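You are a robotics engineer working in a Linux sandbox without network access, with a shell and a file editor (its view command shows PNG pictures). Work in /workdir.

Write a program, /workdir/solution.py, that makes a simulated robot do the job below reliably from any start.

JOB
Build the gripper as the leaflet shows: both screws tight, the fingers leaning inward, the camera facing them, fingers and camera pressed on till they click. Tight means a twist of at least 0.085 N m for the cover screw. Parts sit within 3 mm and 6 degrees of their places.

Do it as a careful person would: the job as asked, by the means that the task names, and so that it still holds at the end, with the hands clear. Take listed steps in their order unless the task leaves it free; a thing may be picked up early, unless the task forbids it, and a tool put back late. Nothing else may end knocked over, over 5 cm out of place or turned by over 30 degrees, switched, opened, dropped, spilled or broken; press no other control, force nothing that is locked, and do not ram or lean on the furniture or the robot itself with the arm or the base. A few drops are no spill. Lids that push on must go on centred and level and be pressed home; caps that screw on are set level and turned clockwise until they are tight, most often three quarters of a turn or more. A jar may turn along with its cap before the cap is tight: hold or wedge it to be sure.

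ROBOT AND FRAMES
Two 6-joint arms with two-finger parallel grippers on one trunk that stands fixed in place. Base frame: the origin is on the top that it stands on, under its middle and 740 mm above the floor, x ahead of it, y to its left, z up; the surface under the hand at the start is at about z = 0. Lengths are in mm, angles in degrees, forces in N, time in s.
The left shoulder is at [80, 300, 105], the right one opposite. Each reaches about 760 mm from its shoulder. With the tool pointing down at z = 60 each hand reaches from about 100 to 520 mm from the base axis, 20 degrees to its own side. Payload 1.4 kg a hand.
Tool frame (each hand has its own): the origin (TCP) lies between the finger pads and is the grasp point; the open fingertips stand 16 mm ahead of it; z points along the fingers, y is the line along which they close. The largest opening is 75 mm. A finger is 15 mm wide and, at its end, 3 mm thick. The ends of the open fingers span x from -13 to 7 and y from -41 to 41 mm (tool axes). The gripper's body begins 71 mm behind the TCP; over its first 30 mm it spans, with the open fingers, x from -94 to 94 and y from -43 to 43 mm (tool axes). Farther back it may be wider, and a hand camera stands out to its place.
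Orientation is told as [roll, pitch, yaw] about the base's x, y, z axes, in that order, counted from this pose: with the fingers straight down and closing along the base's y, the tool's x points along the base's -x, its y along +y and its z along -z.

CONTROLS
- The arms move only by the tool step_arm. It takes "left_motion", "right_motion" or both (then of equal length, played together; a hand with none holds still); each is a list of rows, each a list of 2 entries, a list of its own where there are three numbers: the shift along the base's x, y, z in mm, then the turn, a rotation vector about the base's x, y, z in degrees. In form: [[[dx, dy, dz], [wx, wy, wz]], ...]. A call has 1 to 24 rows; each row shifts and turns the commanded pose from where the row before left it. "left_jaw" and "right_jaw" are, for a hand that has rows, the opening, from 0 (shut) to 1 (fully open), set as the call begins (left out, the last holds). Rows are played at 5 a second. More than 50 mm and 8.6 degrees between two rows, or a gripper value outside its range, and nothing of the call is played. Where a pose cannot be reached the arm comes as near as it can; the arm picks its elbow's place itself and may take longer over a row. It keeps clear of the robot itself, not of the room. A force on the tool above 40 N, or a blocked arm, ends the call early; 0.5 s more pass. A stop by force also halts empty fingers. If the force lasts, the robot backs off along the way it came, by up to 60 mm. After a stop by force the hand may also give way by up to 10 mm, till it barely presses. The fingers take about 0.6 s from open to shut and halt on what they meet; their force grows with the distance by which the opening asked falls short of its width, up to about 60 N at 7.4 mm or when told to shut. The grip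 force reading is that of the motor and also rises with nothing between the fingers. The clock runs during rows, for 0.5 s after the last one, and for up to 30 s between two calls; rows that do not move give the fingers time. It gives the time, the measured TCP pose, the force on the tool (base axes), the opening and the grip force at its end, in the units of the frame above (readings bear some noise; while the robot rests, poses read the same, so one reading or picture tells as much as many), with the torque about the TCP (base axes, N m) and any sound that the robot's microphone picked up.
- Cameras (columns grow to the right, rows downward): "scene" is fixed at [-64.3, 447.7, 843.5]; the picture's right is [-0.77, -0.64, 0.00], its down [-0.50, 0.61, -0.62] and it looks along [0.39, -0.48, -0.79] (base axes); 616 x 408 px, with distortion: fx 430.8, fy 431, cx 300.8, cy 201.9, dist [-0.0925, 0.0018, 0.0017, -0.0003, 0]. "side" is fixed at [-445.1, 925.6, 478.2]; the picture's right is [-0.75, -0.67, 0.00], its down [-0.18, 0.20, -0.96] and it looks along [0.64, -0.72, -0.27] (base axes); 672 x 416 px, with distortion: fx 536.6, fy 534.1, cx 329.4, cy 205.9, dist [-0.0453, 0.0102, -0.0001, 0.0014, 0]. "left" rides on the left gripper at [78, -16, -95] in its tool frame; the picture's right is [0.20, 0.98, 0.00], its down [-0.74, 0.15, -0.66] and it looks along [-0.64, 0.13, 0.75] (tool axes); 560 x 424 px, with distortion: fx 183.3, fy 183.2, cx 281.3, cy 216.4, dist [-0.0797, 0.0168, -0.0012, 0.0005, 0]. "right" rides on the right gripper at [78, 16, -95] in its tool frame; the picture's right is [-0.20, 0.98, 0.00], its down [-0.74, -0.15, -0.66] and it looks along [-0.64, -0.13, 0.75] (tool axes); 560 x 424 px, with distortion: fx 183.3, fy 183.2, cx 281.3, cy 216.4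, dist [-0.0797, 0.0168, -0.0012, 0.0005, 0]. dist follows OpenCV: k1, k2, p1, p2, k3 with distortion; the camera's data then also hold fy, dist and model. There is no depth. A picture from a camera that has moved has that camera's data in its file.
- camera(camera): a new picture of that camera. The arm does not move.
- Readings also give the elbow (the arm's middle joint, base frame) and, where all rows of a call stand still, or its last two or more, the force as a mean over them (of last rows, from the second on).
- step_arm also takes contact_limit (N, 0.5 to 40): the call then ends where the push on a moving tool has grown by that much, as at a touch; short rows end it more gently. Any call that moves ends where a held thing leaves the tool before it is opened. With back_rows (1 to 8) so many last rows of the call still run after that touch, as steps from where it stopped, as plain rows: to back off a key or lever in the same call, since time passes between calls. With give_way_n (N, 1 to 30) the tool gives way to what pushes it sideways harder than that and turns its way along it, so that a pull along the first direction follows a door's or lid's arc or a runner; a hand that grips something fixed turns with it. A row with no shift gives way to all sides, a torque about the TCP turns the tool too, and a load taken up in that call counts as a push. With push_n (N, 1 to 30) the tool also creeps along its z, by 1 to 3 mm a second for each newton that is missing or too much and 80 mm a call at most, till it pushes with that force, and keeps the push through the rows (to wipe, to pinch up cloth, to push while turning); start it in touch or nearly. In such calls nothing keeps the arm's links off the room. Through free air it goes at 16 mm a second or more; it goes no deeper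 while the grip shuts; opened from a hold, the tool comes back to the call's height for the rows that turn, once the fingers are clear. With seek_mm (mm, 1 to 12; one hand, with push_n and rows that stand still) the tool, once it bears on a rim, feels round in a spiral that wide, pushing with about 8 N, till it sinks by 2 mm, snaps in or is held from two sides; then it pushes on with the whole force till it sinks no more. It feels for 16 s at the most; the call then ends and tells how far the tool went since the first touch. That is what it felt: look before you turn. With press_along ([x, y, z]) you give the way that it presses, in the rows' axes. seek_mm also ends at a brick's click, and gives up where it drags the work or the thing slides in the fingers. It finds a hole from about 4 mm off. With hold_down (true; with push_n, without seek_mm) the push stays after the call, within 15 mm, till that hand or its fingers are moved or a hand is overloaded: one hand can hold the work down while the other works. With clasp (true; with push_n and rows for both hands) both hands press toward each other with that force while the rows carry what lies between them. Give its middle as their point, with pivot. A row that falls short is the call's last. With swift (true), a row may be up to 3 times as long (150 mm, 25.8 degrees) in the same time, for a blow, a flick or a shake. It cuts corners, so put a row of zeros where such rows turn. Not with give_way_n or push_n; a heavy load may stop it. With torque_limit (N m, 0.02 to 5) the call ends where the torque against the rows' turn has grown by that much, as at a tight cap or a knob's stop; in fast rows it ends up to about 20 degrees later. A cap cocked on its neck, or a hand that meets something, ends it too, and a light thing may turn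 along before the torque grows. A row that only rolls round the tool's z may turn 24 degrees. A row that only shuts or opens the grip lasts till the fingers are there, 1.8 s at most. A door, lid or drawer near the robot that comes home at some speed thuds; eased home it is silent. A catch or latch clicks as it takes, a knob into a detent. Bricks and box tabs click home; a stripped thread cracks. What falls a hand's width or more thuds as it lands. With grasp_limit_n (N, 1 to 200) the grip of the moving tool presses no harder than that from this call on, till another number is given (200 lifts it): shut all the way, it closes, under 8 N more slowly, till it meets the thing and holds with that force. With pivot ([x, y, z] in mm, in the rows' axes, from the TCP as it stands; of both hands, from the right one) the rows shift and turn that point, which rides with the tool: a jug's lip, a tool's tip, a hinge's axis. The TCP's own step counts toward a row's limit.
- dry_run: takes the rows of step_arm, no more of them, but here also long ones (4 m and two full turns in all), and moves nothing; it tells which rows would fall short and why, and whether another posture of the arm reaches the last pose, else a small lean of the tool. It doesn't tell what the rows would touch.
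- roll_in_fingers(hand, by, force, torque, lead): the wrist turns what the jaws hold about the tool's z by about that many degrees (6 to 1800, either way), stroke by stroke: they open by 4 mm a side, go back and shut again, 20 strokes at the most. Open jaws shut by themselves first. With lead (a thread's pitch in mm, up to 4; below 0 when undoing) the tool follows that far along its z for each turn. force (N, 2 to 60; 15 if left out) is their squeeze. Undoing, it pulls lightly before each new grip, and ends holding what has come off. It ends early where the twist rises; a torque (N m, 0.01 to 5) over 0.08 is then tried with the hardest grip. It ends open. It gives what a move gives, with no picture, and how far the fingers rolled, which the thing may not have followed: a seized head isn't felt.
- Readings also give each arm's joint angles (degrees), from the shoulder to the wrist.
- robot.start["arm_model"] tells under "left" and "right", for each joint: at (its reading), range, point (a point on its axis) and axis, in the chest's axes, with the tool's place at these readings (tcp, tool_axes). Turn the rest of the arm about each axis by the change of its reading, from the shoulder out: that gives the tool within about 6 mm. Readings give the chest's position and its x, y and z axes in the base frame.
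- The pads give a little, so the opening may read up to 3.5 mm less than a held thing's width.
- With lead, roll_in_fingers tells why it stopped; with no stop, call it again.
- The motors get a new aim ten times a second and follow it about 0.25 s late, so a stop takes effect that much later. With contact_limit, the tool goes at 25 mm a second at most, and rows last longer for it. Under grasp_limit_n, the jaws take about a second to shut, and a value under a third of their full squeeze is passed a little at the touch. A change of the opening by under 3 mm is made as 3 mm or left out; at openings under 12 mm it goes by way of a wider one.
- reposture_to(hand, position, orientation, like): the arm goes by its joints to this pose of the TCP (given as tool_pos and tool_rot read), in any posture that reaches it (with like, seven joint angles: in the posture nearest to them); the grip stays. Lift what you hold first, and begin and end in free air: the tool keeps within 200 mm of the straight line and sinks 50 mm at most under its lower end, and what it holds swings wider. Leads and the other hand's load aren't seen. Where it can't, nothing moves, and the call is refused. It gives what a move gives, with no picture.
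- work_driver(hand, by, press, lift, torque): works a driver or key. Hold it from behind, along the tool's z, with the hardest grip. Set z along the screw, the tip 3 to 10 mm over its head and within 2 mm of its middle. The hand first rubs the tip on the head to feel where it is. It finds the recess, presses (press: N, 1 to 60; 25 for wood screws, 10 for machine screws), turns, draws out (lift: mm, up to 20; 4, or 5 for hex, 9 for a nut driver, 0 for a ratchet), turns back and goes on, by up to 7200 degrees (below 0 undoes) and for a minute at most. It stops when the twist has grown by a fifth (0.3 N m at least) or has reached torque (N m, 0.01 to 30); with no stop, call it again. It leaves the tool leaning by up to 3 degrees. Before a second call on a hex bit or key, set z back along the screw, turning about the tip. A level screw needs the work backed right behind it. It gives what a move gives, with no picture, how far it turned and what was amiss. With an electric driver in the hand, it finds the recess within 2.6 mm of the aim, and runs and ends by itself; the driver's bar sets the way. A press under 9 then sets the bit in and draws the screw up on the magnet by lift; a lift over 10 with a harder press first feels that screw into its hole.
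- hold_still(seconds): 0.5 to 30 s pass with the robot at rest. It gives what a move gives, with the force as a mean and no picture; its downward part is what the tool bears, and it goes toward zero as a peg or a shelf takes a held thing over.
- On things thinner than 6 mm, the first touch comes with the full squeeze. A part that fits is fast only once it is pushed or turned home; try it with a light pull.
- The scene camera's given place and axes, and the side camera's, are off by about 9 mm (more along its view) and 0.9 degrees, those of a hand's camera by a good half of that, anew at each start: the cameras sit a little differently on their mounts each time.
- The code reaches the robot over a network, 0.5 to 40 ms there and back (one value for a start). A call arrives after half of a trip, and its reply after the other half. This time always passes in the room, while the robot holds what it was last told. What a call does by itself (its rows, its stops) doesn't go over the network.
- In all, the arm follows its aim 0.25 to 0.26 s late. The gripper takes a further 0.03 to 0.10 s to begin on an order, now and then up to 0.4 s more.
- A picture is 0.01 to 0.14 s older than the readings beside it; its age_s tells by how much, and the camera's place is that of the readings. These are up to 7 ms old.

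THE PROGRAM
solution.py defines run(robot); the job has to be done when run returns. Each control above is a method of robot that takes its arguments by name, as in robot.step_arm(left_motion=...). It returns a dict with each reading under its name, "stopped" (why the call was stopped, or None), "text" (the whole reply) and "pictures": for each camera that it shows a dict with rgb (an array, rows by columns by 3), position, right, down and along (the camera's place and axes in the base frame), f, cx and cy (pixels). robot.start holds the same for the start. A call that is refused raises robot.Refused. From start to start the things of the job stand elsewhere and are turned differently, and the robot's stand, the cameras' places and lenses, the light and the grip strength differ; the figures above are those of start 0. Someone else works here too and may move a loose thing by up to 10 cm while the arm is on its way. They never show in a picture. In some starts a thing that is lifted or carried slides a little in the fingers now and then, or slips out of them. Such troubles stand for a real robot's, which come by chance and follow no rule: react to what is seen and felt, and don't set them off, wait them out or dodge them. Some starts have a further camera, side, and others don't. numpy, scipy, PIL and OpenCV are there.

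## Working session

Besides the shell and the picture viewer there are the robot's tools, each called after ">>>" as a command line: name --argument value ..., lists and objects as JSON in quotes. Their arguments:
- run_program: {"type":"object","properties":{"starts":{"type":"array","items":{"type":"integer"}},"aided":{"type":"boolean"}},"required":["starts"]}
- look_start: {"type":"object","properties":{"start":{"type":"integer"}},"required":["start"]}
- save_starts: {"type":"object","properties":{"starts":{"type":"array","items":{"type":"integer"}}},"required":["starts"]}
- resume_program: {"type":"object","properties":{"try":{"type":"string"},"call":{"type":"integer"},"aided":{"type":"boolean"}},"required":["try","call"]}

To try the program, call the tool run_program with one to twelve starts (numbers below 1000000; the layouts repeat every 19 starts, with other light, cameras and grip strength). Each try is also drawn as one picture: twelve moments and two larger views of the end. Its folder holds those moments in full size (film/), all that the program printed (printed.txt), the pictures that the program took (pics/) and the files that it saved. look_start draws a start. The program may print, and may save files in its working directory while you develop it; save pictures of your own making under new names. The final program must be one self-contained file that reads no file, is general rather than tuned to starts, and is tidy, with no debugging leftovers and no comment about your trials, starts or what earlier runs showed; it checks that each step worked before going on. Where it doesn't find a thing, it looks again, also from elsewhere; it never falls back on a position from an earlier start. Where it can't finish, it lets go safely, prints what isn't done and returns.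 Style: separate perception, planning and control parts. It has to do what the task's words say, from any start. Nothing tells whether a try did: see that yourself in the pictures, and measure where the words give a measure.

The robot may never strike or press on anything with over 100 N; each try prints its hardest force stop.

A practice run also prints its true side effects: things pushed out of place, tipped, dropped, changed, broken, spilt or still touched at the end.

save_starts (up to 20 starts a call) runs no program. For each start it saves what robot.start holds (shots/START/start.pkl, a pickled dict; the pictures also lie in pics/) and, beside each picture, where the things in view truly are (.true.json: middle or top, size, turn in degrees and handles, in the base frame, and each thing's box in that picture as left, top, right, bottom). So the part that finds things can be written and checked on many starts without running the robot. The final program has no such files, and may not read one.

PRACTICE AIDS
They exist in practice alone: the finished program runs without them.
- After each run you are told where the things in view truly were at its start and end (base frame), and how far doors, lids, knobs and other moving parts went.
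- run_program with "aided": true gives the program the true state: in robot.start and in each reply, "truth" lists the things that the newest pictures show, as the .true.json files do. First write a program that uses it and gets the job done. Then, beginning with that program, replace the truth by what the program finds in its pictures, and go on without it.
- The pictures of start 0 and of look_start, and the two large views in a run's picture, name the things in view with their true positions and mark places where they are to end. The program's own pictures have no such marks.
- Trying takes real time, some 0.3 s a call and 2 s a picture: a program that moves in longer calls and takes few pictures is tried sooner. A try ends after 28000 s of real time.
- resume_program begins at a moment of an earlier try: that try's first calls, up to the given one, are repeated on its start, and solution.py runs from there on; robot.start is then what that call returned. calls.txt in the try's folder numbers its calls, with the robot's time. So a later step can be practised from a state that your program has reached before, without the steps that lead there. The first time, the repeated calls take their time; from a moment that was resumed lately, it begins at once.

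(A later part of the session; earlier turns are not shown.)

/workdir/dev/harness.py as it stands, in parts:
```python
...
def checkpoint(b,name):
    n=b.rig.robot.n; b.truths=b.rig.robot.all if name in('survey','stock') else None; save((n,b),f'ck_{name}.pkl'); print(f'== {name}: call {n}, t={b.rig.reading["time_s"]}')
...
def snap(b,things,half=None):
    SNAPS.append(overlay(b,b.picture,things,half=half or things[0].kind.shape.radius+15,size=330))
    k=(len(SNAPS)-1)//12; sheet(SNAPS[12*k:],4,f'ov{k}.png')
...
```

```bash
cd /workdir; cat src/k_job.py; cat dev/env.py dev/harness.py; cat solution.py
```

```text
# ----------------------------------------------------------------------------
# The job
# ----------------------------------------------------------------------------

LOOSE_KINDS = (HOLDER, COVER, RACK, CAMERA, TIP, PINION, MOTOR, FINGER, SCREW)
THREAD = 6.0
SEARCH = np.array([0.55 * np.sqrt(max(k - 2, 0)) * np.array([np.cos(2.4 * k), np.sin(2.4 * k)]) for k in range(18)])


@dataclass(eq=False)
class Seat:
    """Where a part belongs on the one under it.

    On its way there it can catch on ledges so many mm higher, and it takes a shove (N) to pass them.
    It is pressed home with up to push (N), or else let go drop mm higher.
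    """
    name: str
    kind: Kind
    under: "Seat"
    pose: np.ndarray
    ledges: tuple
    shove: float = 0.0
    push: float = 8.0
    clicks: bool = False
    drop: float = 0.0
    thing: Thing = None

    def place(self, turn=0):
        return self.under.thing.pose @ self.pose @ upright(0, 0, 0, turn)


def leaflet(housing):
    """The seats, in the order of the leaflet."""
    base = Seat("housing", HOUSING, None, np.eye(4), (), thing=housing)
    motor = Seat("motor", MOTOR, base, shift([0, 0, 24.3]), (27.7,), push=0, drop=13)
    pinion = Seat("pinion", PINION, motor, shift([0, 0, 28]), (10,))
    racks = [Seat(f"{which} slide", RACK, base, upright(x, 0, TRAY, turn), (10.5,))
             for which, x, turn in (("first", 36, 0), ("second", -36, 180))]
    cover = Seat("cover", COVER, base, shift([0, 0, RIM]), (17.5, 4))
    screws = [Seat(f"{which} screw", SCREW, base, shift([0, y, LID - 12 + THREAD]), (6,), push=4)
              for which, y in (("first", 32), ("second", -32))]
    fingers = [Seat(rack.name.replace("slide", "finger"), FINGER, rack, shift([0, 0, 15.5]), (12,), push=34, clicks=True)
               for rack in racks]
    tips = [Seat(finger.name + "tip", TIP, finger, shift([-19, 0, 46]), (12,), shove=12, push=20) for finger in fingers]
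    post = Seat("camera post", POST, base, shift([0, 53, 32.2]), (20,))
    camera = Seat("camera", CAMERA, post, shift([0, 0, 74.8]), (10,), push=34, clicks=True)
    return [motor, pinion, *racks, cover, *screws, *fingers, *tips, post, camera]


class Handler:
    """Looks for parts, takes them and sets them down."""

    def __init__(self, robot):
        self.scene = Scene(robot.start)
        self.belief = self.scene.belief
        self.rig = Rig(robot, self.belief)
        self.arms = {hand: Arm(self.rig, hand) for hand in HANDS}
        self.planner = Planner(self.scene, self.rig.postures)
        self.move = None

    def survey(self):
        """Looks over the whole table with each hand in turn."""
        for hand, arm in self.arms.items():
            self.scene.pictures.append(self.rig.picture(hand, self.rig.robot.start))
            self.scene.see_own_hand(self.scene.pictures[-1])
            arm.travel([arm.solve(shift([-48, 0, 56]) @ turned_about(arm.pose[:3, 3], [0, -8, 0]) @ arm.pose)], 10)
            arm.travel([PARKED])
        for hand, arm in self.arms.items():
            for postures in SURVEY, SECOND_SURVEY:
                for posture in postures:
                    arm.travel([posture])
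                    self.scene.pictures.append(self.rig.picture(hand))
                self.scene.see_own_hand(self.scene.pictures[-1])
                arm.travel([PARKED])
                if self.scene.locate_housing(hand):
                    break
            else:
                raise Trouble("the housing is not to be seen")

    def take_stock(self):
        for kind in LOOSE_KINDS:
            self.scene.search(kind, self.scene.pictures)
            if kind is HOLDER and self.scene.all(HOLDER):
                self.scene.find_post(self.scene.pictures)
        self.planner.clutter = Clutter(self.scene)
        for kind in LOOSE_KINDS:
            if len(self.scene.all(kind)) < kind.count:
                self.hunt(kind)

    def hunt(self, kind, near=None):
        """Looks for missing things of a kind: around where one was last known to be, then everywhere."""
        pictures = []
        for points, count in self.planner.hiding_places(near):
            for hand, tool in itertools.islice(self.planner.viewpoints(points, backs=(110, 150)), count):
                self.go(self.arms[hand], tool, 10)
                self.look(hand, self.scene.housing)
                pictures.append(self.picture)
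            self.scene.search(kind, pictures[-8:])
            log("hunt", kind.name, points.mean(0), len(pictures), self.scene.debug)
            if len(self.scene.all(kind)) == kind.count:
                return

    def look(self, hand, *things):
        """Takes a picture and follows the things in it; tells whether it showed the last one."""
        self.picture = self.rig.picture(hand)
        fits = [self.scene.follow(thing, self.picture) for thing in things]
        self.fits = [f and round(f.agreement, 2) for f in fits]  # dev
        return bool(fits[-1])

    def inspect(self, thing, times=1):
        """Looks at a thing from near by, from several sides if need be; tells whether it is where it should be."""
        seen = 0
        for hand, tool in itertools.islice(self.planner.viewpoints(thing.points, thing), times + 1):
            self.go(self.arms[hand], tool, 45)
            seen += self.look(hand, self.scene.housing, thing)
            log("inspect", thing.kind.name, hand, self.fits)
            snap(self, [thing])
            if seen == times:
                break
        return seen > 0

    def lose(self, thing, why):
        place = self.belief.located(thing, self.rig.postures)[0][:3, 3]
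        self.belief.things.remove(thing)
        return Lost(f"the {thing.kind.name} {why}", thing.kind, place)

    def go(self, arm, goal, opening=None):
        """Brings the hand to a pose by a clear way, the other arm standing aside."""
        for other in self.arms.values():
            if other is not arm:
                self.park(other)
        (posture,), (room,) = arm.true.solve(goal)
        if room < 1:
            raise Trouble(f"the {arm.hand} arm cannot reach that far")
        self.reach(arm, posture, opening)

    def park(self, arm):
        if np.abs(arm.posture - PARKED).max() > 5:
            self.reach(arm, PARKED)

    def reach(self, arm, posture, opening=None):
        path = self.planner.room(arm.hand).path(arm.posture, posture, max(opening or 0, arm.opening))
        if path is None:
            raise Trouble(f"no clear way for the {arm.hand} arm")
        arm.travel(path, opening)

    def pick(self, move):
        thing, hold, hand = move.thing, move.hold, move.hold.hand
        arm, housing, rise = self.arms[hand], self.scene.housing, approach(thing.kind)

        def above(height):
            return shift([0, 0, height]) @ thing.pose @ hold.pose

        self.belief.loosen(thing, spread(2, 2, 0, 0, 0, 3))
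        hidden = self.scene.bared(apply(above(rise), self.belief.mounts[hand][:3, 3]), thing.points, thing).mean() < 0.6
        if hidden and not self.inspect(thing, 2):
            raise self.lose(thing, "is not where it was")
        self.go(arm, above(rise), hold.grip.width + SPARE)
        seen = self.look(hand, housing, thing) or hidden
        log("over", self.fits, hidden, truth_of(self, thing))
        snap(self, [thing])
        if not seen:
            if not self.inspect(thing, 2):
                raise self.lose(thing, "is not where it was")
            self.go(arm, above(rise), hold.grip.width + SPARE)
            self.look(hand, housing, thing)
        arm.settle(above(12), 2)
        self.look(hand, housing, thing)
        arm.settle(above(3), 1.2)
        arm.settle(above(0), 0.8)
        self.look(hand, housing, thing)
        if not hold.grip.fits(arm.jaws(0, 4)):
            log("missed", arm.opening, truth_of(self, thing))
            arm.jaws(hold.grip.width + SPARE, 3)
            arm.rise(rise)
            raise self.lose(thing, "was not between the fingers")
        self.belief.hand_over(thing, hand, self.rig.postures)
        self.belief.clamp(thing, hold)
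        self.move = move
        arm.rise(30)
        self.look(hand, thing)
        log("lifted", as_step(hold.pose @ thing.pose), self.fits, arm.opening, truth_of(self, thing))

    def let_go(self, arm, thing):
        self.belief.hand_over(thing, None, self.rig.postures)
        self.move = None
        arm.jaws(arm.opening + SPARE, 3)
        arm.rise(approach(thing.kind))

    def set_down(self, arm, thing, spot):
        def goal(height):
            return shift([0, 0, height]) @ spot @ inv(thing.pose)

        self.go(arm, goal(25))
        self.look(arm.hand, self.scene.housing, thing)
        arm.settle(goal(4), 2, thing.pose[:3, 3])
        arm.slide([goal(height) for height in np.linspace(3, -4, 8)], 2)
        log("set down", as_step(inv(spot) @ arm.pose @ thing.pose), arm.force)
        arm.relax()
        self.let_go(arm, thing)
        self.belief.reset(thing, upright(*thing.pose[:2, 3], 0, yaw_of(thing.pose)), spread(1.5, 1.5, 0.1, 0.1, 0.1, 2))
        self.look(arm.hand, thing)
        snap(self, [thing])

    def empty_hands(self):
        """Sets down what a hand still holds."""
        if self.move:
            thing, hold = self.move.thing, self.move.hold
            arm = self.arms[hold.hand]
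            if not hold.grip.fits(arm.jaws(0)):
                self.move = None
                raise self.lose(thing, "slipped out of the fingers")
            arm.rise(30)
            self.set_down(arm, thing, self.planner.resting_place(thing, hold))


class Builder(Handler):
    """Fits the parts, one seat after the other."""

    def __init__(self, robot):
        super().__init__(robot)
        self.seats, self.done = [], []

    def build(self):
        if not self.seats:
            self.survey()
            checkpoint(self, "survey")
            self.take_stock()
            self.seats = leaflet(self.scene.housing)
            checkpoint(self, "stock")
        for seat in self.seats:
            if seat.name in self.done:  # dev
                continue  # dev
            self.persist(self.fit, seat)
            if seat.kind is SCREW:
                self.persist(self.tighten, seat)
            self.done.append(seat.name)
            checkpoint(self, seat.name.replace(" ", ""))

    def persist(self, step, seat):
        """Tries a step until it has worked, clearing up after each failure."""
        lost = None
        for _ in range(12):
            try:
                self.empty_hands()
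                if lost:
                    self.hunt(lost.kind, lost.place)
                    lost = None
                return step(seat)
            except Trouble as trouble:
                print(f"{seat.name}: {trouble}")
                lost = trouble if isinstance(trouble, Lost) else lost
        raise Trouble(f"the {seat.name} could not be fitted")

    def fit(self, seat):
        """Brings a part to its seat, by way of a spot on the table if it needs another hold."""
        turns = np.arange(0, 360, seat.kind.period or 30)
        for _ in range(5):
            things = [thing for thing in self.scene.all(seat.kind) if not thing.fitted]
            if not things:
                raise Lost(f"no {seat.kind.name} is in sight", seat.kind, None)
            places = [seat.place(turn) @ shift([0, 0, seat.drop]) for turn in turns]
            move = self.planner.choose(things, places, seat.ledges[0] - seat.drop + 12)
            log(seat.name, move.merit, move.hold.hand, move.hold.grip, move.hold.liking, move.place, move.spot is not None and as_step(move.spot))
            if move.merit < 0:
                raise Trouble("no hand can take it there")
            arm = self.arms[move.hold.hand]
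            self.planner.tried(move)
            self.pick(move)
            if move.spot is None:
                self.insert(arm, move.thing, seat, turns[move.place])
                return self.release(arm, move.thing, seat, turns[move.place])
            self.set_down(arm, move.thing, move.spot)
        raise Trouble("no hold leads to the seat")

    def insert(self, arm, thing, seat, turn):
        """Lowers a held part past each ledge, lifting it and trying a little aside where it catches, and presses it home."""
        marks = list(dict.fromkeys([self.scene.housing, seat.under.thing, thing]))

        def goal(height, aside=(0, 0)):
            return seat.place(turn) @ shift([*aside, height]) @ inv(thing.pose)

        def offset():
            return (inv(seat.place(turn)) @ arm.pose @ thing.pose)[:3, 3]

        def press(force):
            arm.push(goal(offset()[2], offset()[:2] / 2), force, thing.pose[:3, 3])

        self.go(arm, goal(seat.ledges[0] + 12))
        self.look(arm.hand, *marks)
        log("arrived", self.fits, offset(), arm.opening, truth_of(self, thing))
        arm.sounds.clear()
        for ledge in seat.ledges:
            drift = np.zeros(2)
            for aside in SEARCH:
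                arm.settle(goal(ledge + 2.5, aside - drift), 0.7, thing.pose[:3, 3])
                self.look(arm.hand, *marks)
                snap(self, marks[::-1]) if not aside.any() else 0
                arm.slide([goal(ledge + height, aside - drift) for height in np.linspace(1.5, -7, 9)], 2)
                drift += 0.4 * (offset()[:2] - aside)
                if seat.shove:
                    press(seat.shove)
                log("tried", self.fits, aside, offset(), arm.force)
                if offset()[2] < ledge - min(3, 0.55 * ledge) - 0.17 * seat.shove:
                    break
            else:
                raise Trouble("it does not go in")
        aside = offset()[:2] / 2
        arm.slide([goal(height, aside) for height in np.linspace(offset()[2] - 3, seat.drop - (not seat.drop), 6)], 2)
        for force in np.linspace(0, seat.push, int(seat.push / 4) + 1)[1:]:
            if seat.clicks and arm.sounds:
                break
            press(force)
        log("pushed", seat.push and force, offset(), arm.force, arm.sounds)
        arm.relax()
        log("relaxed", offset(), arm.force)
        if seat.clicks and not arm.sounds:
            raise Trouble("it does not click")

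    def release(self, arm, thing, seat, turn):
        """Lets go of a part in its seat, and makes sure that it sits there."""
        self.let_go(arm, thing)
        thing.pose = thing.pose @ shift([0, 0, -seat.drop])
        self.belief.loosen(thing, spread(2, 2, 2, 2, 2, 2))
        self.belief.assume(partial(self.belief.relative, thing, seat.under.thing, self.rig.postures),
                           seat.pose @ upright(0, 0, 0, turn), [0.5, 0.5, 1.5, 0.5, 0.5, 1])
        thing.fitted = True
        seen = self.look(arm.hand, self.scene.housing, thing) or self.inspect(thing)
        off = as_step(inv(seat.place(turn)) @ thing.pose)
        log("left", self.fits, off, truth_of(self, thing))
        snap(self, [thing, seat.under.thing])
        if not seen:
            raise self.lose(thing, "is not in its seat")
        if norm(off[:3]) > 2.7:
            thing.fitted = False
            raise Trouble("it does not sit right")
        seat.thing = thing

    def tighten(self, seat):
        """Turns a screw down with the fingers until it twists back hard."""
        housing, screw, home = seat.under.thing, seat.thing, seat.pose @ shift([0, 0, -THREAD])
        hand, tools = self.planner.stroke(screw, housing.pose @ home)
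        if len(tools) < 6:
            raise Trouble("there is no room to turn it")
        arm, stroke, turned = self.arms[hand], inv(housing.pose) @ tools, 0.0
        self.go(arm, shift([0, 0, 25]) @ tools[0], 20)
        self.look(hand, housing, screw)
        tools = housing.pose @ stroke
        while turned < 360 * THREAD + 1200:
            arm.settle(tools[0], 1.2)
            arm.jaws(0, 4)
            reached, twist = arm.twist_through(shift([0, 0, -3 * (turned < 300)]) @ tools)
            turned += max(reached, 3) * Planner.STROKE_STEP
            arm.relax()
            arm.jaws(20)
            if twist > 0.14:
                break
            arm.slide(tools[reached::-1], 0)
        log("turned", hand, len(tools), turned, twist, arm.sounds)
        arm.rise(25)
        self.belief.loosen(screw, spread(0.2, 0.2, 3, 0.1, 0.1, 1))
        screw.pose = housing.pose @ home @ shift([0, 0, max(THREAD - turned / 360, 0) / 2])
        seen = self.look(hand, housing, screw) or self.inspect(screw)
        height = (inv(housing.pose @ home) @ screw.pose)[2, 3]
        log("tight", self.fits, height, truth_of(self, screw))
        snap(self, [screw, housing])
        if twist <= 0.14 or not seen or height > 1.8:
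            raise Trouble("it is not tight yet")

    def withdraw(self):
        """Leaves both hands empty and clear of everything."""
        for step in (self.empty_hands, *(partial(self.park, arm) for arm in self.arms.values())):
            try:
                step()
            except Trouble as trouble:
                print(trouble)


def run(robot):
    builder = Builder(robot)
    try:
        builder.build()
    except Trouble as trouble:
        left = [seat.name for seat in builder.seats if seat.name not in builder.done]
        print(f"Not finished, as {trouble}. Still to do: {', '.join(left) or 'everything'}.")
    else:
        print("The gripper is built.")
    builder.withdraw()
import glob as _g
for _f in sorted(_g.glob('/workdir/src/*.py'))+['/workdir/dev/harness.py']: exec(compile(open(_f).read(),_f,'exec'))
TRUE_NAME={'motor':'gripper motor','pinion':'drive pinion','toothed slide':'toothed slide','finger':'gripper finger','fingertip':'fingertip','screw':'cover screw','camera':'wrist camera','cover':'slotted cover','camera post':'camera post','tool holder':'tool holder','key':'t-handle hex key'}
def true_pose(kind,t):
    return upright(*t['centre'][:2],t['foot_top_z'][0],t['yaw'])@shift(-kind.shape.middle*[1,1,0])
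def all_truth(D):
    T={}
    for L in [D['start'].get('truth')]+[e.get('truth') for e in D['log']]:
        for t in L or []: T[(t['name'],tuple(t['centre']))]=t
    return list(T.values())
"dev harness: exec'd after the src files"
import pickle,time,os,json,sys
np.set_printoptions(suppress=True,linewidth=170,precision=2)
class Spy:
    "counts calls, keeps truth"
    def __init__(s,robot,n=0): s._r=robot; s.n=n; s.start=robot.start; s.Refused=robot.Refused; s.truth=None; s.all=[(0,robot.start.get('truth') or [])] if robot.start else []
    def __getattr__(s,k):
        f=getattr(s._r,k)
        def g(**a):
            r=f(**a); s.n+=1
            odd={k:v for k,v in r.items() if v and not k.startswith(('left_','right_','left joints','right joints','chest','text','truth','time_s','pictures','taken'))}
            if odd: print('  !',s.n,odd)
            if r.get('truth'):
                s.truth=r['truth']; s.all.append((s.n,r['truth']))
            return r
        return g
def _shared():
    S={k:v for k,v in globals().items() if isinstance(v,(Kind,type)) and k[0].isalpha() and getattr(v,'__module__',None)==Kind.__module__}
    return S
class _P(pickle.Pickler):
    def persistent_id(s,o):
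        if isinstance(o,Spy): return 'robot'
        if isinstance(o,(Kind,type)):
            for k,v in s.sh.items():
                if v is o: return k
    def reducer_override(s,o):
        if isinstance(o,Picture):
            d=dict(o.__dict__); d['rgb']=d['rgb'].astype(np.uint8); d['_maps']={}
            return object.__new__,(Picture,),d
        return NotImplemented
class _U(pickle.Unpickler):
    def persistent_load(s,k): return s.robot if k=='robot' else globals()[k]
def _set(self,d): self.__dict__.update(d); self.rgb=self.rgb.astype(np.float32)
Picture.__setstate__=_set
def save(o,name):
    with open(name,'wb') as f: p=_P(f); p.sh=_shared(); p.dump(o)
def load(name,robot=None):
    with open(name,'rb') as f: u=_U(f); u.robot=robot; return u.load()
def checkpoint(b,name):
    n=b.rig.robot.n; b.truths=b.rig.robot.all if name in('survey','stock') else None; save((n,b),f'ck_{name}.pkl'); print(f'== {name}: call {n}, t={b.rig.reading["time_s"]}')
def resume(robot,path):
    spy=Spy(robot); spy.n,b=load(path,spy)
    if b.seats:
        old={s.name:s.thing for s in b.seats}; b.seats=leaflet(b.scene.all(HOUSING)[0])
        for s in b.seats: s.thing=old.get(s.name)
    return b
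def overlay(b,picture,things,centre=None,half=45,size=450,draw=True):
    "zoomed crop with believed outlines"
    B=b.belief; B.aim(picture)
    c=apply(B.seen(things[0],picture)[0],things[0].kind.shape.middle) if centre is None else apply(picture.view,centre)
    uv=picture.project(c); r=half*picture.focal[0]/c[2]; k=size/(2*r)
    M=np.array([[k,0,size/2-k*uv[0]],[0,k,size/2-k*uv[1]]])
    im=cv2.warpAffine((255*(picture.rgb/255)**.7).astype(np.uint8),M,(size,size),flags=cv2.INTER_CUBIC)
    for i,t in enumerate(things if draw else []):
        o=Outline(picture,t.kind.shape,B.seen(t,picture)[0],b.scene.occluders(picture,t))
        for p in o.pixel@M[:,:2].T+M[:,2]: cv2.circle(im,tuple(np.round(p*8).astype(int)),6,[(255,0,0),(0,255,0),(255,255,0),(255,0,255)][i%4],-1,cv2.LINE_AA,3)
    return im
def sheet(ims,cols,out='/tmp/a.png'):
    h=max(i.shape[0] for i in ims); w=max(i.shape[1] for i in ims); W=np.zeros((-(-len(ims)//cols)*h,cols*w,3),np.uint8)
    for k,i in enumerate(ims): W[k//cols*h:k//cols*h+i.shape[0],k%cols*w:k%cols*w+i.shape[1]]=i
    cv2.imwrite(out,W[...,::-1])
def sd(b,thing,other):
    p,s=b.belief.relative(thing,other,b.rig.postures); return np.sqrt(np.diag(s@b.belief.cov@s.T))
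def _f(x):
    if isinstance(x,Grip): return f"G({x.yaw},w{x.width},lip{x.lip:.0f})"
    if isinstance(x,(float,np.floating)): return f'{x:.2f}'
    if isinstance(x,np.ndarray): return '['+' '.join(_f(v) for v in x)+']'
    if isinstance(x,(list,tuple)): return '('+','.join(_f(v) for v in x)+')'
    return str(x)
def log(*a): print(*map(_f,a),flush=True)
SNAPS=[]
def snap(b,things,half=None):
    SNAPS.append(overlay(b,b.picture,things,half=half or things[0].kind.shape.radius+15,size=330))
    k=(len(SNAPS)-1)//12; sheet(SNAPS[12*k:],4,f'ov{k}.png')
def truly(b,kind):
    H=upright(*b.scene.all(HOUSING)[0].pose[:2,3],0,yaw_of(b.scene.all(HOUSING)[0].pose))
    log('truth',[(as_step(inv(H)@true_pose(kind,t))[[0,1,2,5]],{k:v for k,v in t.items() if k not in('name','centre','yaw','size','foot_top_z','box')}) for t in b.rig.robot.truth or [] if t['name']==TRUE_NAME[kind.name]])

def truth_of(b,thing):
    "true minus believed middle (base axes), yaw, tilt true/believed"
    P=b.belief.located(thing,b.rig.postures)[0]; c=apply(P,thing.kind.shape.middle)
    T=[t for t in b.rig.robot.truth or [] if t['name']==TRUE_NAME[thing.kind.name]]
    if not T: return 'T-'
    t=min(T,key=lambda t:norm(np.array(t['centre'])-c)); d=np.array(t['centre'])-c
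    dy=wrap(t['yaw']-yaw_of(P),thing.kind.period) if thing.kind.period else 0
    return f"T[{d[0]:.1f} {d[1]:.1f} {d[2]:.1f} y{dy:.0f} t{t['tilt']}/{angle_between(P[:3,2],EZ):.0f}]"
import sys; sys.path.insert(0,'/workdir/dev')
from env import *
def run(robot):
    b=Builder(Spy(robot))
    try: b.build()
    except Trouble as t: print('FAILED',t)
    b.withdraw()
```

```bash
cd /workdir; cat > build.py <<'EOF'
"concatenate src into one file without the development statements"
import glob,re,sys,ast
text=''.join(open(f).read() for f in sorted(glob.glob('/workdir/src/*.py')))
out=[]
for line in text.split('\n'):
    s=line.strip()
    if s.startswith(('log(','snap(','checkpoint(','self.debug')) or s.endswith('# dev'): continue
    out.append(line)
text='\n'.join(out)
ast.parse(text)
open(sys.argv[1] if len(sys.argv)>1 else '/workdir/solution.py','w').write(text)
print(len(out),'lines; longest',max(map(len,out)))
EOF
python3 build.py /tmp/sol.py; python3 -c "import pyflakes" ; python3 -m pyflakes /tmp/sol.py; cd /tmp; time python3 -c "import sol"; cat /workdir/runs/032_start3/printed.txt | tail -40; cat /workdir/dev/pl.py /workdir/dev/t15.py
```

```text
2178 lines; longest 152
over (0.83,0.81) False T[-0.3 -0.7 0.0 y1 t0/0]
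lifted [0.99 0.04 -0.13 -0.08 0.18 -0.01] (0.69) 21.30 T[0.0 -0.5 0.6 y1 t0/0]
set down [0.03 -0.05 0.72 0.03 -0.01 -0.12] [0.50 0.58 6.01]
first finger 0.97 left Grip(yaw=0, width=22.1, low=4, bite=14, flat=True, lip=0.0, at=(0, 0), firm=True) 0.97 0 False
over (0.80,0.80) False T[-0.9 -0.1 -0.0 y0 t0/0]
lifted [0.74 -0.14 1.77 0.08 -0.34 0.07] (0.69) 21.30 T[-1.1 -0.1 0.1 y0 t0/0]
arrived (0.92,0.76,0.72) [1.03 -0.76 21.66] 21.30 T[0.0 -2.0 -0.7 y-0 t0/0]
tried (0.93,0.87,0.71) [0.00 0.00] [0.81 1.16 11.30] [0.03 -0.58 3.47]
tried (0.92,0.85,0.71) [-0.00 0.00] [0.26 0.53 10.55] [0.84 -0.59 2.82]
tried (0.94,0.87,0.69) [0.00 -0.00] [-0.04 -0.35 3.84] [0.63 -0.51 0.31]
  ! 506 {'heard': 'snap'}
pushed 21.25 [1.12 -1.47 -3.29] [0.27 0.26 15.86] (snap)
relaxed [0.38 -0.60 -0.20] [0.50 -0.40 1.40]
left (0.95,0.86) [-0.04 -0.10 -0.33 0.03 -0.08 0.15] T[-0.4 -1.2 0.2 y-0 t0/0]
== firstfinger: call 510, t=915.1
second finger -0.08 left Grip(yaw=0, width=10, low=48.5, bite=11, flat=True, lip=0.0, at=(-19, 0), firm=False) 0.21 None [237.00 -40.00 0.00 0.00 0.00 0.00]
second finger: no hand can take it there
second finger -0.08 left Grip(yaw=0, width=10, low=48.5, bite=11, flat=True, lip=0.0, at=(-19, 0), firm=False) 0.21 None [237.00 -40.00 0.00 0.00 0.00 0.00]
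second finger: no hand can take it there
second finger -0.08 left Grip(yaw=0, width=10, low=48.5, bite=11, flat=True, lip=0.0, at=(-19, 0), firm=False) 0.21 None [237.00 -40.00 0.00 0.00 0.00 0.00]
second finger: no hand can take it there
second finger -0.08 left Grip(yaw=0, width=10, low=48.5, bite=11, flat=True, lip=0.0, at=(-19, 0), firm=False) 0.21 None [237.00 -40.00 0.00 0.00 0.00 0.00]
second finger: no hand can take it there
second finger -0.08 left Grip(yaw=0, width=10, low=48.5, bite=11, flat=True, lip=0.0, at=(-19, 0), firm=False) 0.21 None [237.00 -40.00 0.00 0.00 0.00 0.00]
second finger: no hand can take it there
second finger -0.08 left Grip(yaw=0, width=10, low=48.5, bite=11, flat=True, lip=0.0, at=(-19, 0), firm=False) 0.21 None [237.00 -40.00 0.00 0.00 0.00 0.00]
second finger: no hand can take it there
second finger -0.08 left Grip(yaw=0, width=10, low=48.5, bite=11, flat=True, lip=0.0, at=(-19, 0), firm=False) 0.21 None [237.00 -40.00 0.00 0.00 0.00 0.00]
second finger: no hand can take it there
second finger -0.08 left Grip(yaw=0, width=10, low=48.5, bite=11, flat=True, lip=0.0, at=(-19, 0), firm=False) 0.21 None [237.00 -40.00 0.00 0.00 0.00 0.00]
second finger: no hand can take it there
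second finger -0.08 left Grip(yaw=0, width=10, low=48.5, bite=11, flat=True, lip=0.0, at=(-19, 0), firm=False) 0.21 None [237.00 -40.00 0.00 0.00 0.00 0.00]
second finger: no hand can take it there
second finger -0.08 left Grip(yaw=0, width=10, low=48.5, bite=11, flat=True, lip=0.0, at=(-19, 0), firm=False) 0.21 None [237.00 -40.00 0.00 0.00 0.00 0.00]
second finger: no hand can take it there
second finger -0.08 left Grip(yaw=0, width=10, low=48.5, bite=11, flat=True, lip=0.0, at=(-19, 0), firm=False) 0.21 None [237.00 -40.00 0.00 0.00 0.00 0.00]
second finger: no hand can take it there
second finger -0.08 left Grip(yaw=0, width=10, low=48.5, bite=11, flat=True, lip=0.0, at=(-19, 0), firm=False) 0.21 None [237.00 -40.00 0.00 0.00 0.00 0.00]
second finger: no hand can take it there
FAILED the second finger could not be fitted
from ev import *
for s in sys.argv[1:]:
    t0=time.time(); n,b=load(f'/tmp/st{s}.pkl'); S=b.scene; TR=truths(b); P=b.planner; b.seats=leaflet(S.housing)
    for t in TR:
        if t['name']=='cover screw' and min(norm(th.pose[:2,3]-t['centre'][:2]) for th in S.all(SCREW))>8: S.belief.add(SCREW,true_pose(SCREW,t),np.eye(6))
    out=[]
    for seat in b.seats:
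        turns=np.arange(0,360,seat.kind.period or 30); txt=seat.name.replace('first ','1').replace('second ','2')[:7]+':'
        for k in range(4):
            things=[t for t in S.all(seat.kind) if not t.fitted]
            places=[seat.place(turn)@shift([0,0,seat.drop]) for turn in turns]
            m=P.choose(things,places,seat.ledges[0]-seat.drop+12)
            txt+=f'{m.hold.hand[0]}{m.merit:.2f}'+('>' if m.spot is not None else '')
            if m.merit<0: 
                txt+='!!!'+str([round(P.merits(t,[t.pose],approach(t.kind)).max(),2) for t in things])+str(round(P.merits(things[0],places,seat.ledges[0]-seat.drop+12).max(),2)); m.place=0; break
            if m.spot is None: break
            m.thing.pose=m.spot
        m.thing.pose=seat.place(turns[m.place or 0]); m.thing.fitted=True; seat.thing=m.thing
        if seat.kind is SCREW:
            m.thing.pose=m.thing.pose@shift([0,0,-THREAD]); h,tools=P.stroke(m.thing,m.thing.pose); txt+=f'[{h and h[0]}{len(tools)}]'
        out.append(txt)
    print(s,S.housing.pose[:2,3].round(),*out,round(time.time()-t0),flush=True)
from ev import *
b=resume(type('R',(),dict(start=None,Refused=None)),'/workdir/runs/032_start6/ck_secondscrew.pkl'); S=b.scene; P=b.planner
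seat=b.seats[7]; things=S.all(FINGER)
m=P.choose(things,[seat.place(0)],24); arm=b.arms['right']; b.rig.postures['left']=PARKED
q=arm.true.solve(shift([0,0,30])@m.thing.pose@m.hold.pose)[0][0]; b.rig.postures['right']=q
S.belief.hand_over(m.thing,'right',b.rig.postures)
g=arm.true.solve(seat.place(0)@shift([0,0,24])@m.hold.pose)[0][0]
R=P.room('right'); print(q,g,arm.true.low,arm.true.high)
for e in (q,g): print([ (R.gap(R.raised(e,by) if by else e,21,True)[0].round(), R.lowest(R.raised(e,by)).round()) for by in (0,25,60,100,150)])
for L in (HIGHER,HIGH,FAR):
    Q=np.linspace(np.r_[q[0],L,q[5]],np.r_[g[0],L,g[5]],12); print(R.gap(Q,21,True).round())
t=time.time(); print(R.path(q,g,21),time.time()-t)Traceback (most recent call last):
  File "<string>", line 1, in <module>
    import pyflakes
ModuleNotFoundError: No module named 'pyflakes'
python3.13: No module named pyflakes

real	0m2.019s
user	0m2.154s
sys	0m0.045s
```

```bash
cd /workdir; cat runs/032_start1/printed.txt | cut -c1-200 | head -220
```

```text
housing left ((0.95,0.88),(0.91,0.86),(0.95,0.74),(0.89,0.65))
housing right ((0.93,0.81),(0.93,0.77),(0.94,0.74),(0.94,0.72))
== survey: call 48, t=88.1
== stock: call 48, t=88.1
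motor 0.71 left Grip(yaw=0, width=24.2, low=16, bite=11, flat=True, lip=0.0, at=(0, 0), firm=True) 0.97 0 False
over (0.90,0.79) False T[-0.8 -0.6 -0.0 y-0 t0/0]
lifted [0.14 0.02 0.73 0.01 -0.01 0.03] (0.69) 23.00 T[-0.2 -0.6 -1.1 y0 t0/0]
arrived (0.91,0.67) [-0.20 -2.35 37.49] 23.00 T[0.5 -1.4 -1.8 y0 t1/0]
tried (0.93,0.76) [0.00 0.00] [-0.67 0.28 19.69] [1.52 -1.82 -0.48]
pushed 0 [-0.40 0.08 14.34] [-0.78 0.24 0.25] ()
relaxed [-0.31 0.10 16.02] [-1.40 1.30 -0.50]
left (0.93,0.78) [-0.05 -0.08 0.85 0.07 -0.04 -0.14] T[0.3 -0.3 -1.2 y0 t0/0]
== motor: call 74, t=148.7
pinion 0.83 right Grip(yaw=285, width=27.4, low=1.6, bite=7.4, flat=False, lip=0, at=(0, 0), firm=True) 0.97 2 False
over (0.92,0.83) False T[-0.3 -0.0 0.6 y0 t0/0]
lifted [0.09 -0.46 -1.77 0.09 0.02 -0.12] (0.74) 25.80 T[-0.9 1.0 0.2 y0 t0/0]
arrived (0.96,0.88,0.79) [1.30 0.97 22.32] 25.80 T[-0.7 -0.7 0.4 y0 t1/0]
tried (0.96,0.91,0.77) [0.00 0.00] [-0.33 -1.84 4.32] [-0.21 0.13 -0.01]
pushed 8.00 [-0.31 -1.29 -2.35] [0.49 0.55 7.83] ()
relaxed [-0.33 -1.99 -1.04] [-2.50 -1.50 -1.00]
left (0.94,0.81) [-0.28 -0.20 -0.11 0.01 -0.03 -0.10] T[0.2 -0.1 -0.0 y1 t0/0]
== pinion: call 97, t=182.1
first slide 0.90 left Grip(yaw=90, width=10, low=13, bite=13, flat=True, lip=0.0, at=(0, 0), firm=True) 0.90 0 False
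over (0.88,0.94) False T[-0.7 -0.4 0.0 y0 t0/0]
lifted [-0.12 -0.79 -0.30 -0.20 0.07 -0.03] (0.91) 8.80 T[-1.0 0.5 -0.3 y-0 t0/0]
arrived (0.91,0.85) [2.28 -2.46 15.80] 8.80 T[-0.1 -0.0 -0.0 y1 t0/1]
tried (0.92,0.82) [0.00 0.00] [0.37 1.08 3.82] [-0.01 -0.49 0.19]
pushed 8.00 [0.31 -0.05 -1.23] [0.13 -0.45 8.10] ()
relaxed [0.77 0.52 0.62] [0.00 0.10 -0.90]
left (0.94,0.81) [0.26 0.23 0.84 -0.05 0.02 0.01] T[0.5 -0.1 -0.9 y0 t0/0]
== firstslide: call 125, t=219.2
second slide 0.97 left Grip(yaw=180, width=12, low=13, bite=13, flat=True, lip=0.0, at=(0, 0), firm=True) 0.97 0 False
over (None,0.85) False T[-0.8 -0.7 0.0 y-0 t0/0]
lifted [-0.24 0.01 -0.15 0.02 0.03 0.01] (0.88) 10.80 T[-0.8 0.8 0.2 y-0 t1/0]
arrived (0.90,0.78) [0.77 1.15 21.90] 10.80 T[0.3 -0.1 0.0 y0 t1/0]
tried (0.92,0.83) [0.00 0.00] [-0.09 -1.13 10.06] [1.79 -0.60 4.91]
tried (0.90,0.83) [-0.00 0.00] [-1.46 -0.24 8.51] [1.55 -1.15 3.45]
tried (0.90,0.83) [0.00 -0.00] [-0.14 0.93 3.36] [1.36 -0.20 0.42]
pushed 8.00 [-0.26 1.39 -0.80] [0.99 -0.97 8.43] ()
relaxed [-0.57 1.15 -0.39] [0.00 -0.20 0.80]
left (0.91,0.82) [-0.12 0.61 -0.23 0.01 0.01 -0.00] T[-0.1 -0.2 0.2 y0 t0/0]
== secondslide: call 163, t=262.3
cover 0.90 left Grip(yaw=15, width=21.9, low=6, bite=9, flat=False, lip=0, at=(0, 0), firm=True) 0.90 0 False
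over (0.86,0.92) False T[-1.9 -1.2 0.0 y1 t0/0]
lifted [0.03 0.15 -0.21 -0.04 0.11 -0.11] (0.86) 20.60 T[-1.7 -1.7 -0.4 y1 t0/0]
arrived (0.90,0.87) [-3.86 -2.00 28.66] 20.60 T[0.0 -0.1 -0.2 y-0 t1/1]
tried (0.93,0.89) [0.00 0.00] [2.13 0.73 16.30] [0.99 -0.43 3.21]
tried (0.91,0.87) [-0.00 0.00] [-0.11 -0.22 11.31] [-0.60 0.27 -0.75]
tried (0.94,0.87) [0.00 0.00] [0.70 -0.05 -0.25] [2.22 -0.92 3.78]
pushed 8.00 [-0.19 -0.05 -1.09] [0.78 -0.29 7.07] ()
relaxed [1.04 -0.24 -0.03] [2.00 -1.50 0.80]
left (0.93,0.87) [0.05 0.08 0.31 0.10 -0.19 0.14] T[-0.0 -0.3 0.1 y-0 t0/0]
== cover: call 203, t=310.2
first screw 0.90 left Grip(yaw=300, width=9.9, low=12.8, bite=5, flat=False, lip=0, at=(0, 0), firm=True) 0.90 2 False
over (0.77,0.89) False T[-0.0 0.2 0.0 y0 t0/0]
lifted [0.56 -0.82 1.12 -0.24 -0.14 0.73] (0.85) 8.40 T[-1.1 -0.1 -0.7 y0 t0/0]
arrived (0.86,0.79) [-0.32 2.04 17.16] 8.40 T[0.3 -0.2 0.3 y0 t0/0]
tried (0.87,0.80) [0.00 0.00] [0.42 1.32 -0.36] [2.17 -1.69 3.17]
pushed 4.00 [0.16 0.74 -0.88] [0.51 -0.08 4.32] ()
relaxed [0.43 1.09 -0.46] [1.70 0.00 1.00]
left (0.80,0.83) [-0.00 0.02 -0.07 0.02 -0.01 0.00] T[0.1 -0.3 0.6 y0 t0/0]
  ! 363 {'stopped': 'stopped in row 14 (left hand): the torque grew by the amount asked; the commanded pose is now the measured one', 'stopped in row 14 (left hand)': 'the torque grew by the amount as
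  ! 371 {'stopped': 'stopped in row 3 (left hand): the torque grew by the amount asked; the commanded pose is now the measured one', 'stopped in row 3 (left hand)': 'the torque grew by the amount aske
twists 5 (0.26,0.25,0.24,0.34)
turned left 15 2235.00 0.28 ()
tight (0.96,0.74) -0.22 T[0.1 -0.2 0.7 y0 t0/0]
== firstscrew: call 379, t=604.3
second screw 0.97 right Grip(yaw=75, width=9.9, low=12.8, bite=5, flat=False, lip=0, at=(0, 0), firm=True) 0.97 0 False
over (0.87,0.77) False T[0.2 0.3 0.0 y0 t0/0]
lifted [-0.46 -1.86 -0.14 -0.20 0.05 -0.41] (0.75) 8.40 T[0.6 1.2 -0.1 y0 t1/1]
arrived (0.93,0.76) [-1.27 1.52 18.25] 8.40 T[0.6 -0.7 0.2 y0 t0/0]
tried (0.93,None) [0.00 0.00] [-0.46 0.27 0.01] [1.98 1.86 2.95]
pushed 4.00 [-0.54 0.04 -0.61] [-1.00 -1.21 2.30] ()
relaxed [-0.19 0.69 0.09] [-1.40 -0.50 -1.20]
left (0.95,0.75) [-0.15 0.05 -0.21 0.03 -0.04 0.00] T[0.0 -0.5 0.7 y0 t0/0]
  ! 501 {'stopped': 'stopped in row 18 (left hand): the torque grew by the amount asked; the commanded pose is now the measured one', 'stopped in row 18 (left hand)': 'the torque grew by the amount as
twists 21 (0.22,0.39,0.36,0.47)
turned left 24 2197.50 0.41 ()
tight (0.93,0.93) -0.54 T[0.2 -0.4 1.0 y0 t0/0]
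== secondscrew: call 509, t=852.4
first finger 0.97 right Grip(yaw=180, width=22.1, low=4, bite=14, flat=True, lip=0.0, at=(0, 0), firm=True) 0.97 0 False
over (0.93,0.78) False T[0.1 -1.0 0.0 y0 t0/0]
lifted [-0.04 0.01 -0.18 0.12 -0.10 0.01] (0.78) 21.20 T[-0.2 0.6 -0.5 y0 t0/0]
arrived (0.94,None,None) [-0.59 2.25 24.89] 21.20 T[-0.4 -0.4 0.7 y0 t1/0]
tried (0.93,None,None) [0.00 0.00] [0.78 -0.04 9.67] [0.33 0.19 2.90]
tried (0.93,None,None) [-0.00 0.00] [-0.20 0.98 10.38] [0.67 1.36 3.61]
tried (0.94,None,None) [0.00 -0.00] [-0.48 -0.18 9.96] [0.16 0.15 2.70]
tried (0.92,None,None) [0.33 0.44] [-0.51 0.35 10.32] [1.56 1.32 3.56]
tried (0.93,None,None) [-0.77 -0.14] [0.09 0.10 6.43] [0.97 0.93 0.63]
  ! 561 {'heard': 'snap'}
pushed 21.25 [-0.18 -1.03 -4.12] [-0.47 -0.35 15.57] (snap)
relaxed [0.27 -0.42 -0.88] [1.40 1.30 2.50]
inspect finger right (0.92,0.84)
left (0.92,0.84) [0.22 -0.15 -1.05 0.11 -0.02 0.17] T[0.2 -0.7 0.6 y-0 t0/0]
== firstfinger: call 567, t=924.5
second finger 0.90 right Grip(yaw=0, width=22.1, low=4, bite=14, flat=True, lip=0.0, at=(0, 0), firm=True) 0.90 0 False
over (0.75,0.81) False T[-0.8 0.9 -0.0 y1 t0/0]
lifted [1.13 0.03 0.34 -0.03 -0.26 -0.04] (0.69) 21.40 T[-0.9 -0.5 -0.4 y-0 t0/0]
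arrived (None,None,0.69) [0.37 2.38 22.78] 21.40 T[-1.1 -0.4 0.9 y0 t0/0]
tried (None,None,0.66) [0.00 0.00] [0.02 -0.55 3.16] [1.04 1.20 0.36]
  ! 593 {'heard': 'snap'}
pushed 21.25 [-0.48 0.56 -4.00] [-1.08 -0.64 14.80] (snap)
relaxed [0.91 -1.09 -0.55] [-1.40 -1.10 0.00]
left (0.93,0.82) [-0.02 -0.32 -0.30 0.19 -0.08 0.05] T[-0.0 0.1 1.1 y0 t0/0]
== secondfinger: call 597, t=966.0
first fingertip 0.90 right Grip(yaw=90, width=14, low=7, bite=14, flat=True, lip=0.0, at=(0, 0), firm=True) 0.90 0 False
over (0.89,0.93) False T[-1.6 -2.4 0.5 y-0 t0/0]
lifted [-0.09 0.64 0.37 -0.01 0.01 -0.01] (0.86) 12.40 T[-0.7 -2.0 -0.2 y-0 t0/0]
arrived (0.92,0.82,0.90) [-0.53 -2.67 23.78] 12.40 T[0.5 -1.1 0.2 y-0 t0/0]
tried (0.93,0.86,0.91) [0.00 0.00] [0.82 -0.78 -2.17] [1.34 2.12 10.66]
pushed 20.00 [-0.62 -2.76 -4.05] [1.04 0.05 19.89] ()
relaxed [0.90 0.18 -0.10] [-1.00 -0.20 0.40]
left (0.94,0.97) [0.64 -0.12 -0.23 0.04 0.11 0.18] T[1.0 -0.8 0.2 y-0 t0/0]
== firstfingertip: call 628, t=1011.5
second fingertip 0.78 right Grip(yaw=0, width=18, low=7, bite=14, flat=True, lip=0.0, at=(0, 0), firm=True) 0.78 0 False
over (0.84,0.95) False T[-0.2 -1.4 0.5 y-1 t0/0]
lifted [1.34 0.07 1.06 0.01 -0.06 -0.00] (0.85) 16.40 T[-0.6 -2.4 -0.1 y1 t0/0]
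arrived (0.93,0.83,0.86) [0.97 0.91 23.67] 16.40 T[-0.4 -0.8 1.1 y0 t0/0]
tried (None,0.90,0.82) [0.00 0.00] [-3.08 2.14 -2.11] [-0.33 0.49 6.48]
pushed 20.00 [-3.45 3.81 -5.82] [-0.76 -0.01 19.81] ()
relaxed [-0.97 1.45 -0.22] [-0.50 -0.30 0.30]
left (0.95,0.96) [-0.13 -0.16 -0.34 -0.08 -0.01 0.16] T[-0.3 -1.4 0.8 y0 t0/1]
== secondfingertip: call 657, t=1054.8
camera post 0.69 right Grip(yaw=90, width=14, low=48, bite=18, flat=True, lip=0.0, at=(0, 0), firm=True) 0.90 0 False
over (None,0.81) False T[-1.1 1.6 0.3 y3 t0/0]
lifted [-0.12 1.03 0.54 0.41 0.07 -0.01] (0.73) 13.00 T[-1.1 1.6 0.1 y2 t1/0]
arrived (None,None) [0.58 -3.99 26.80] 13.00 T[-1.4 0.2 0.5 y1 t1/1]
tried (None,None) [0.00 0.00] [-0.73 1.30 19.48] [2.19 2.25 2.89]
tried (None,None) [-0.00 0.00] [-0.33 0.80 19.28] [1.83 1.99 3.05]
tried (None,None) [0.00 -0.00] [0.81 -2.11 19.41] [0.63 0.11 2.10]
tried (None,None) [0.33 0.44] [-0.22 0.92 19.18] [0.60 0.83 2.47]
tried (None,None) [-0.77 -0.14] [-0.03 1.00 18.34] [0.90 0.66 1.68]
tried (None,None) [0.80 -0.51] [-0.13 -0.71 19.38] [1.55 1.60 3.33]
tried (None,None) [-0.29 1.06] [0.34 1.41 11.65] [1.25 1.35 0.35]
pushed 8.00 [0.28 0.76 -2.33] [-0.43 -0.42 7.02] ()
relaxed [-0.26 1.62 -0.37] [1.40 1.20 2.80]
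left (None,0.80) [0.04 0.07 -0.15 0.05 0.02 -0.14] T[0.0 -0.1 0.4 y0 t0/0]
== camerapost: call 728, t=1128.5
camera 0.78 right Grip(yaw=180, width=32, low=14, bite=14, flat=True, lip=0.0, at=(0, -4), firm=True) 0.78 0 False
over (0.84,None) False T[55.5 57.0 0.0 y-3 t0/0]
inspect camera right (0.75,None)
inspect camera right (0.79,None)
inspect camera right (None,None)
camera: the camera is not where it was
hunt camera [292.12 -248.74 10.00] 3 ((0.69,(348.00,-191.00)))
camera 0.78 right Grip(yaw=180, width=32, low=14, bite=14, flat=True, lip=0.0, at=(0, -4), firm=True) 0.78 0 False
over (0.75,0.80) False T[-1.9 -0.6 -0.0 y0 t0/0]
lifted [-0.11 0.11 -0.26 -0.00 0.04 0.03] (0.73) 31.00 T[-1.7 -0.2 -0.7 y1 t0/0]
arrived (None,0.95,0.82) [0.88 -1.96 16.41] 31.00 T[0.6 -1.6 0.3 y1 t1/1]
tried (None,0.94,0.83) [0.00 0.00] [-0.18 0.78 2.70] [1.68 1.42 0.42]
  ! 772 {'heard': 'snap'}
pushed 25.50 [1.25 -2.38 -5.95] [-0.55 0.05 19.62] (snap)
relaxed [-0.77 -0.36 2.17] [-1.70 0.60 -1.00]
left (None,0.80) [-0.06 0.05 0.58 -0.00 0.05 0.39] T[0.6 -0.3 -0.9 y1 t0/0]
== camera: call 776, t=1211.8
```

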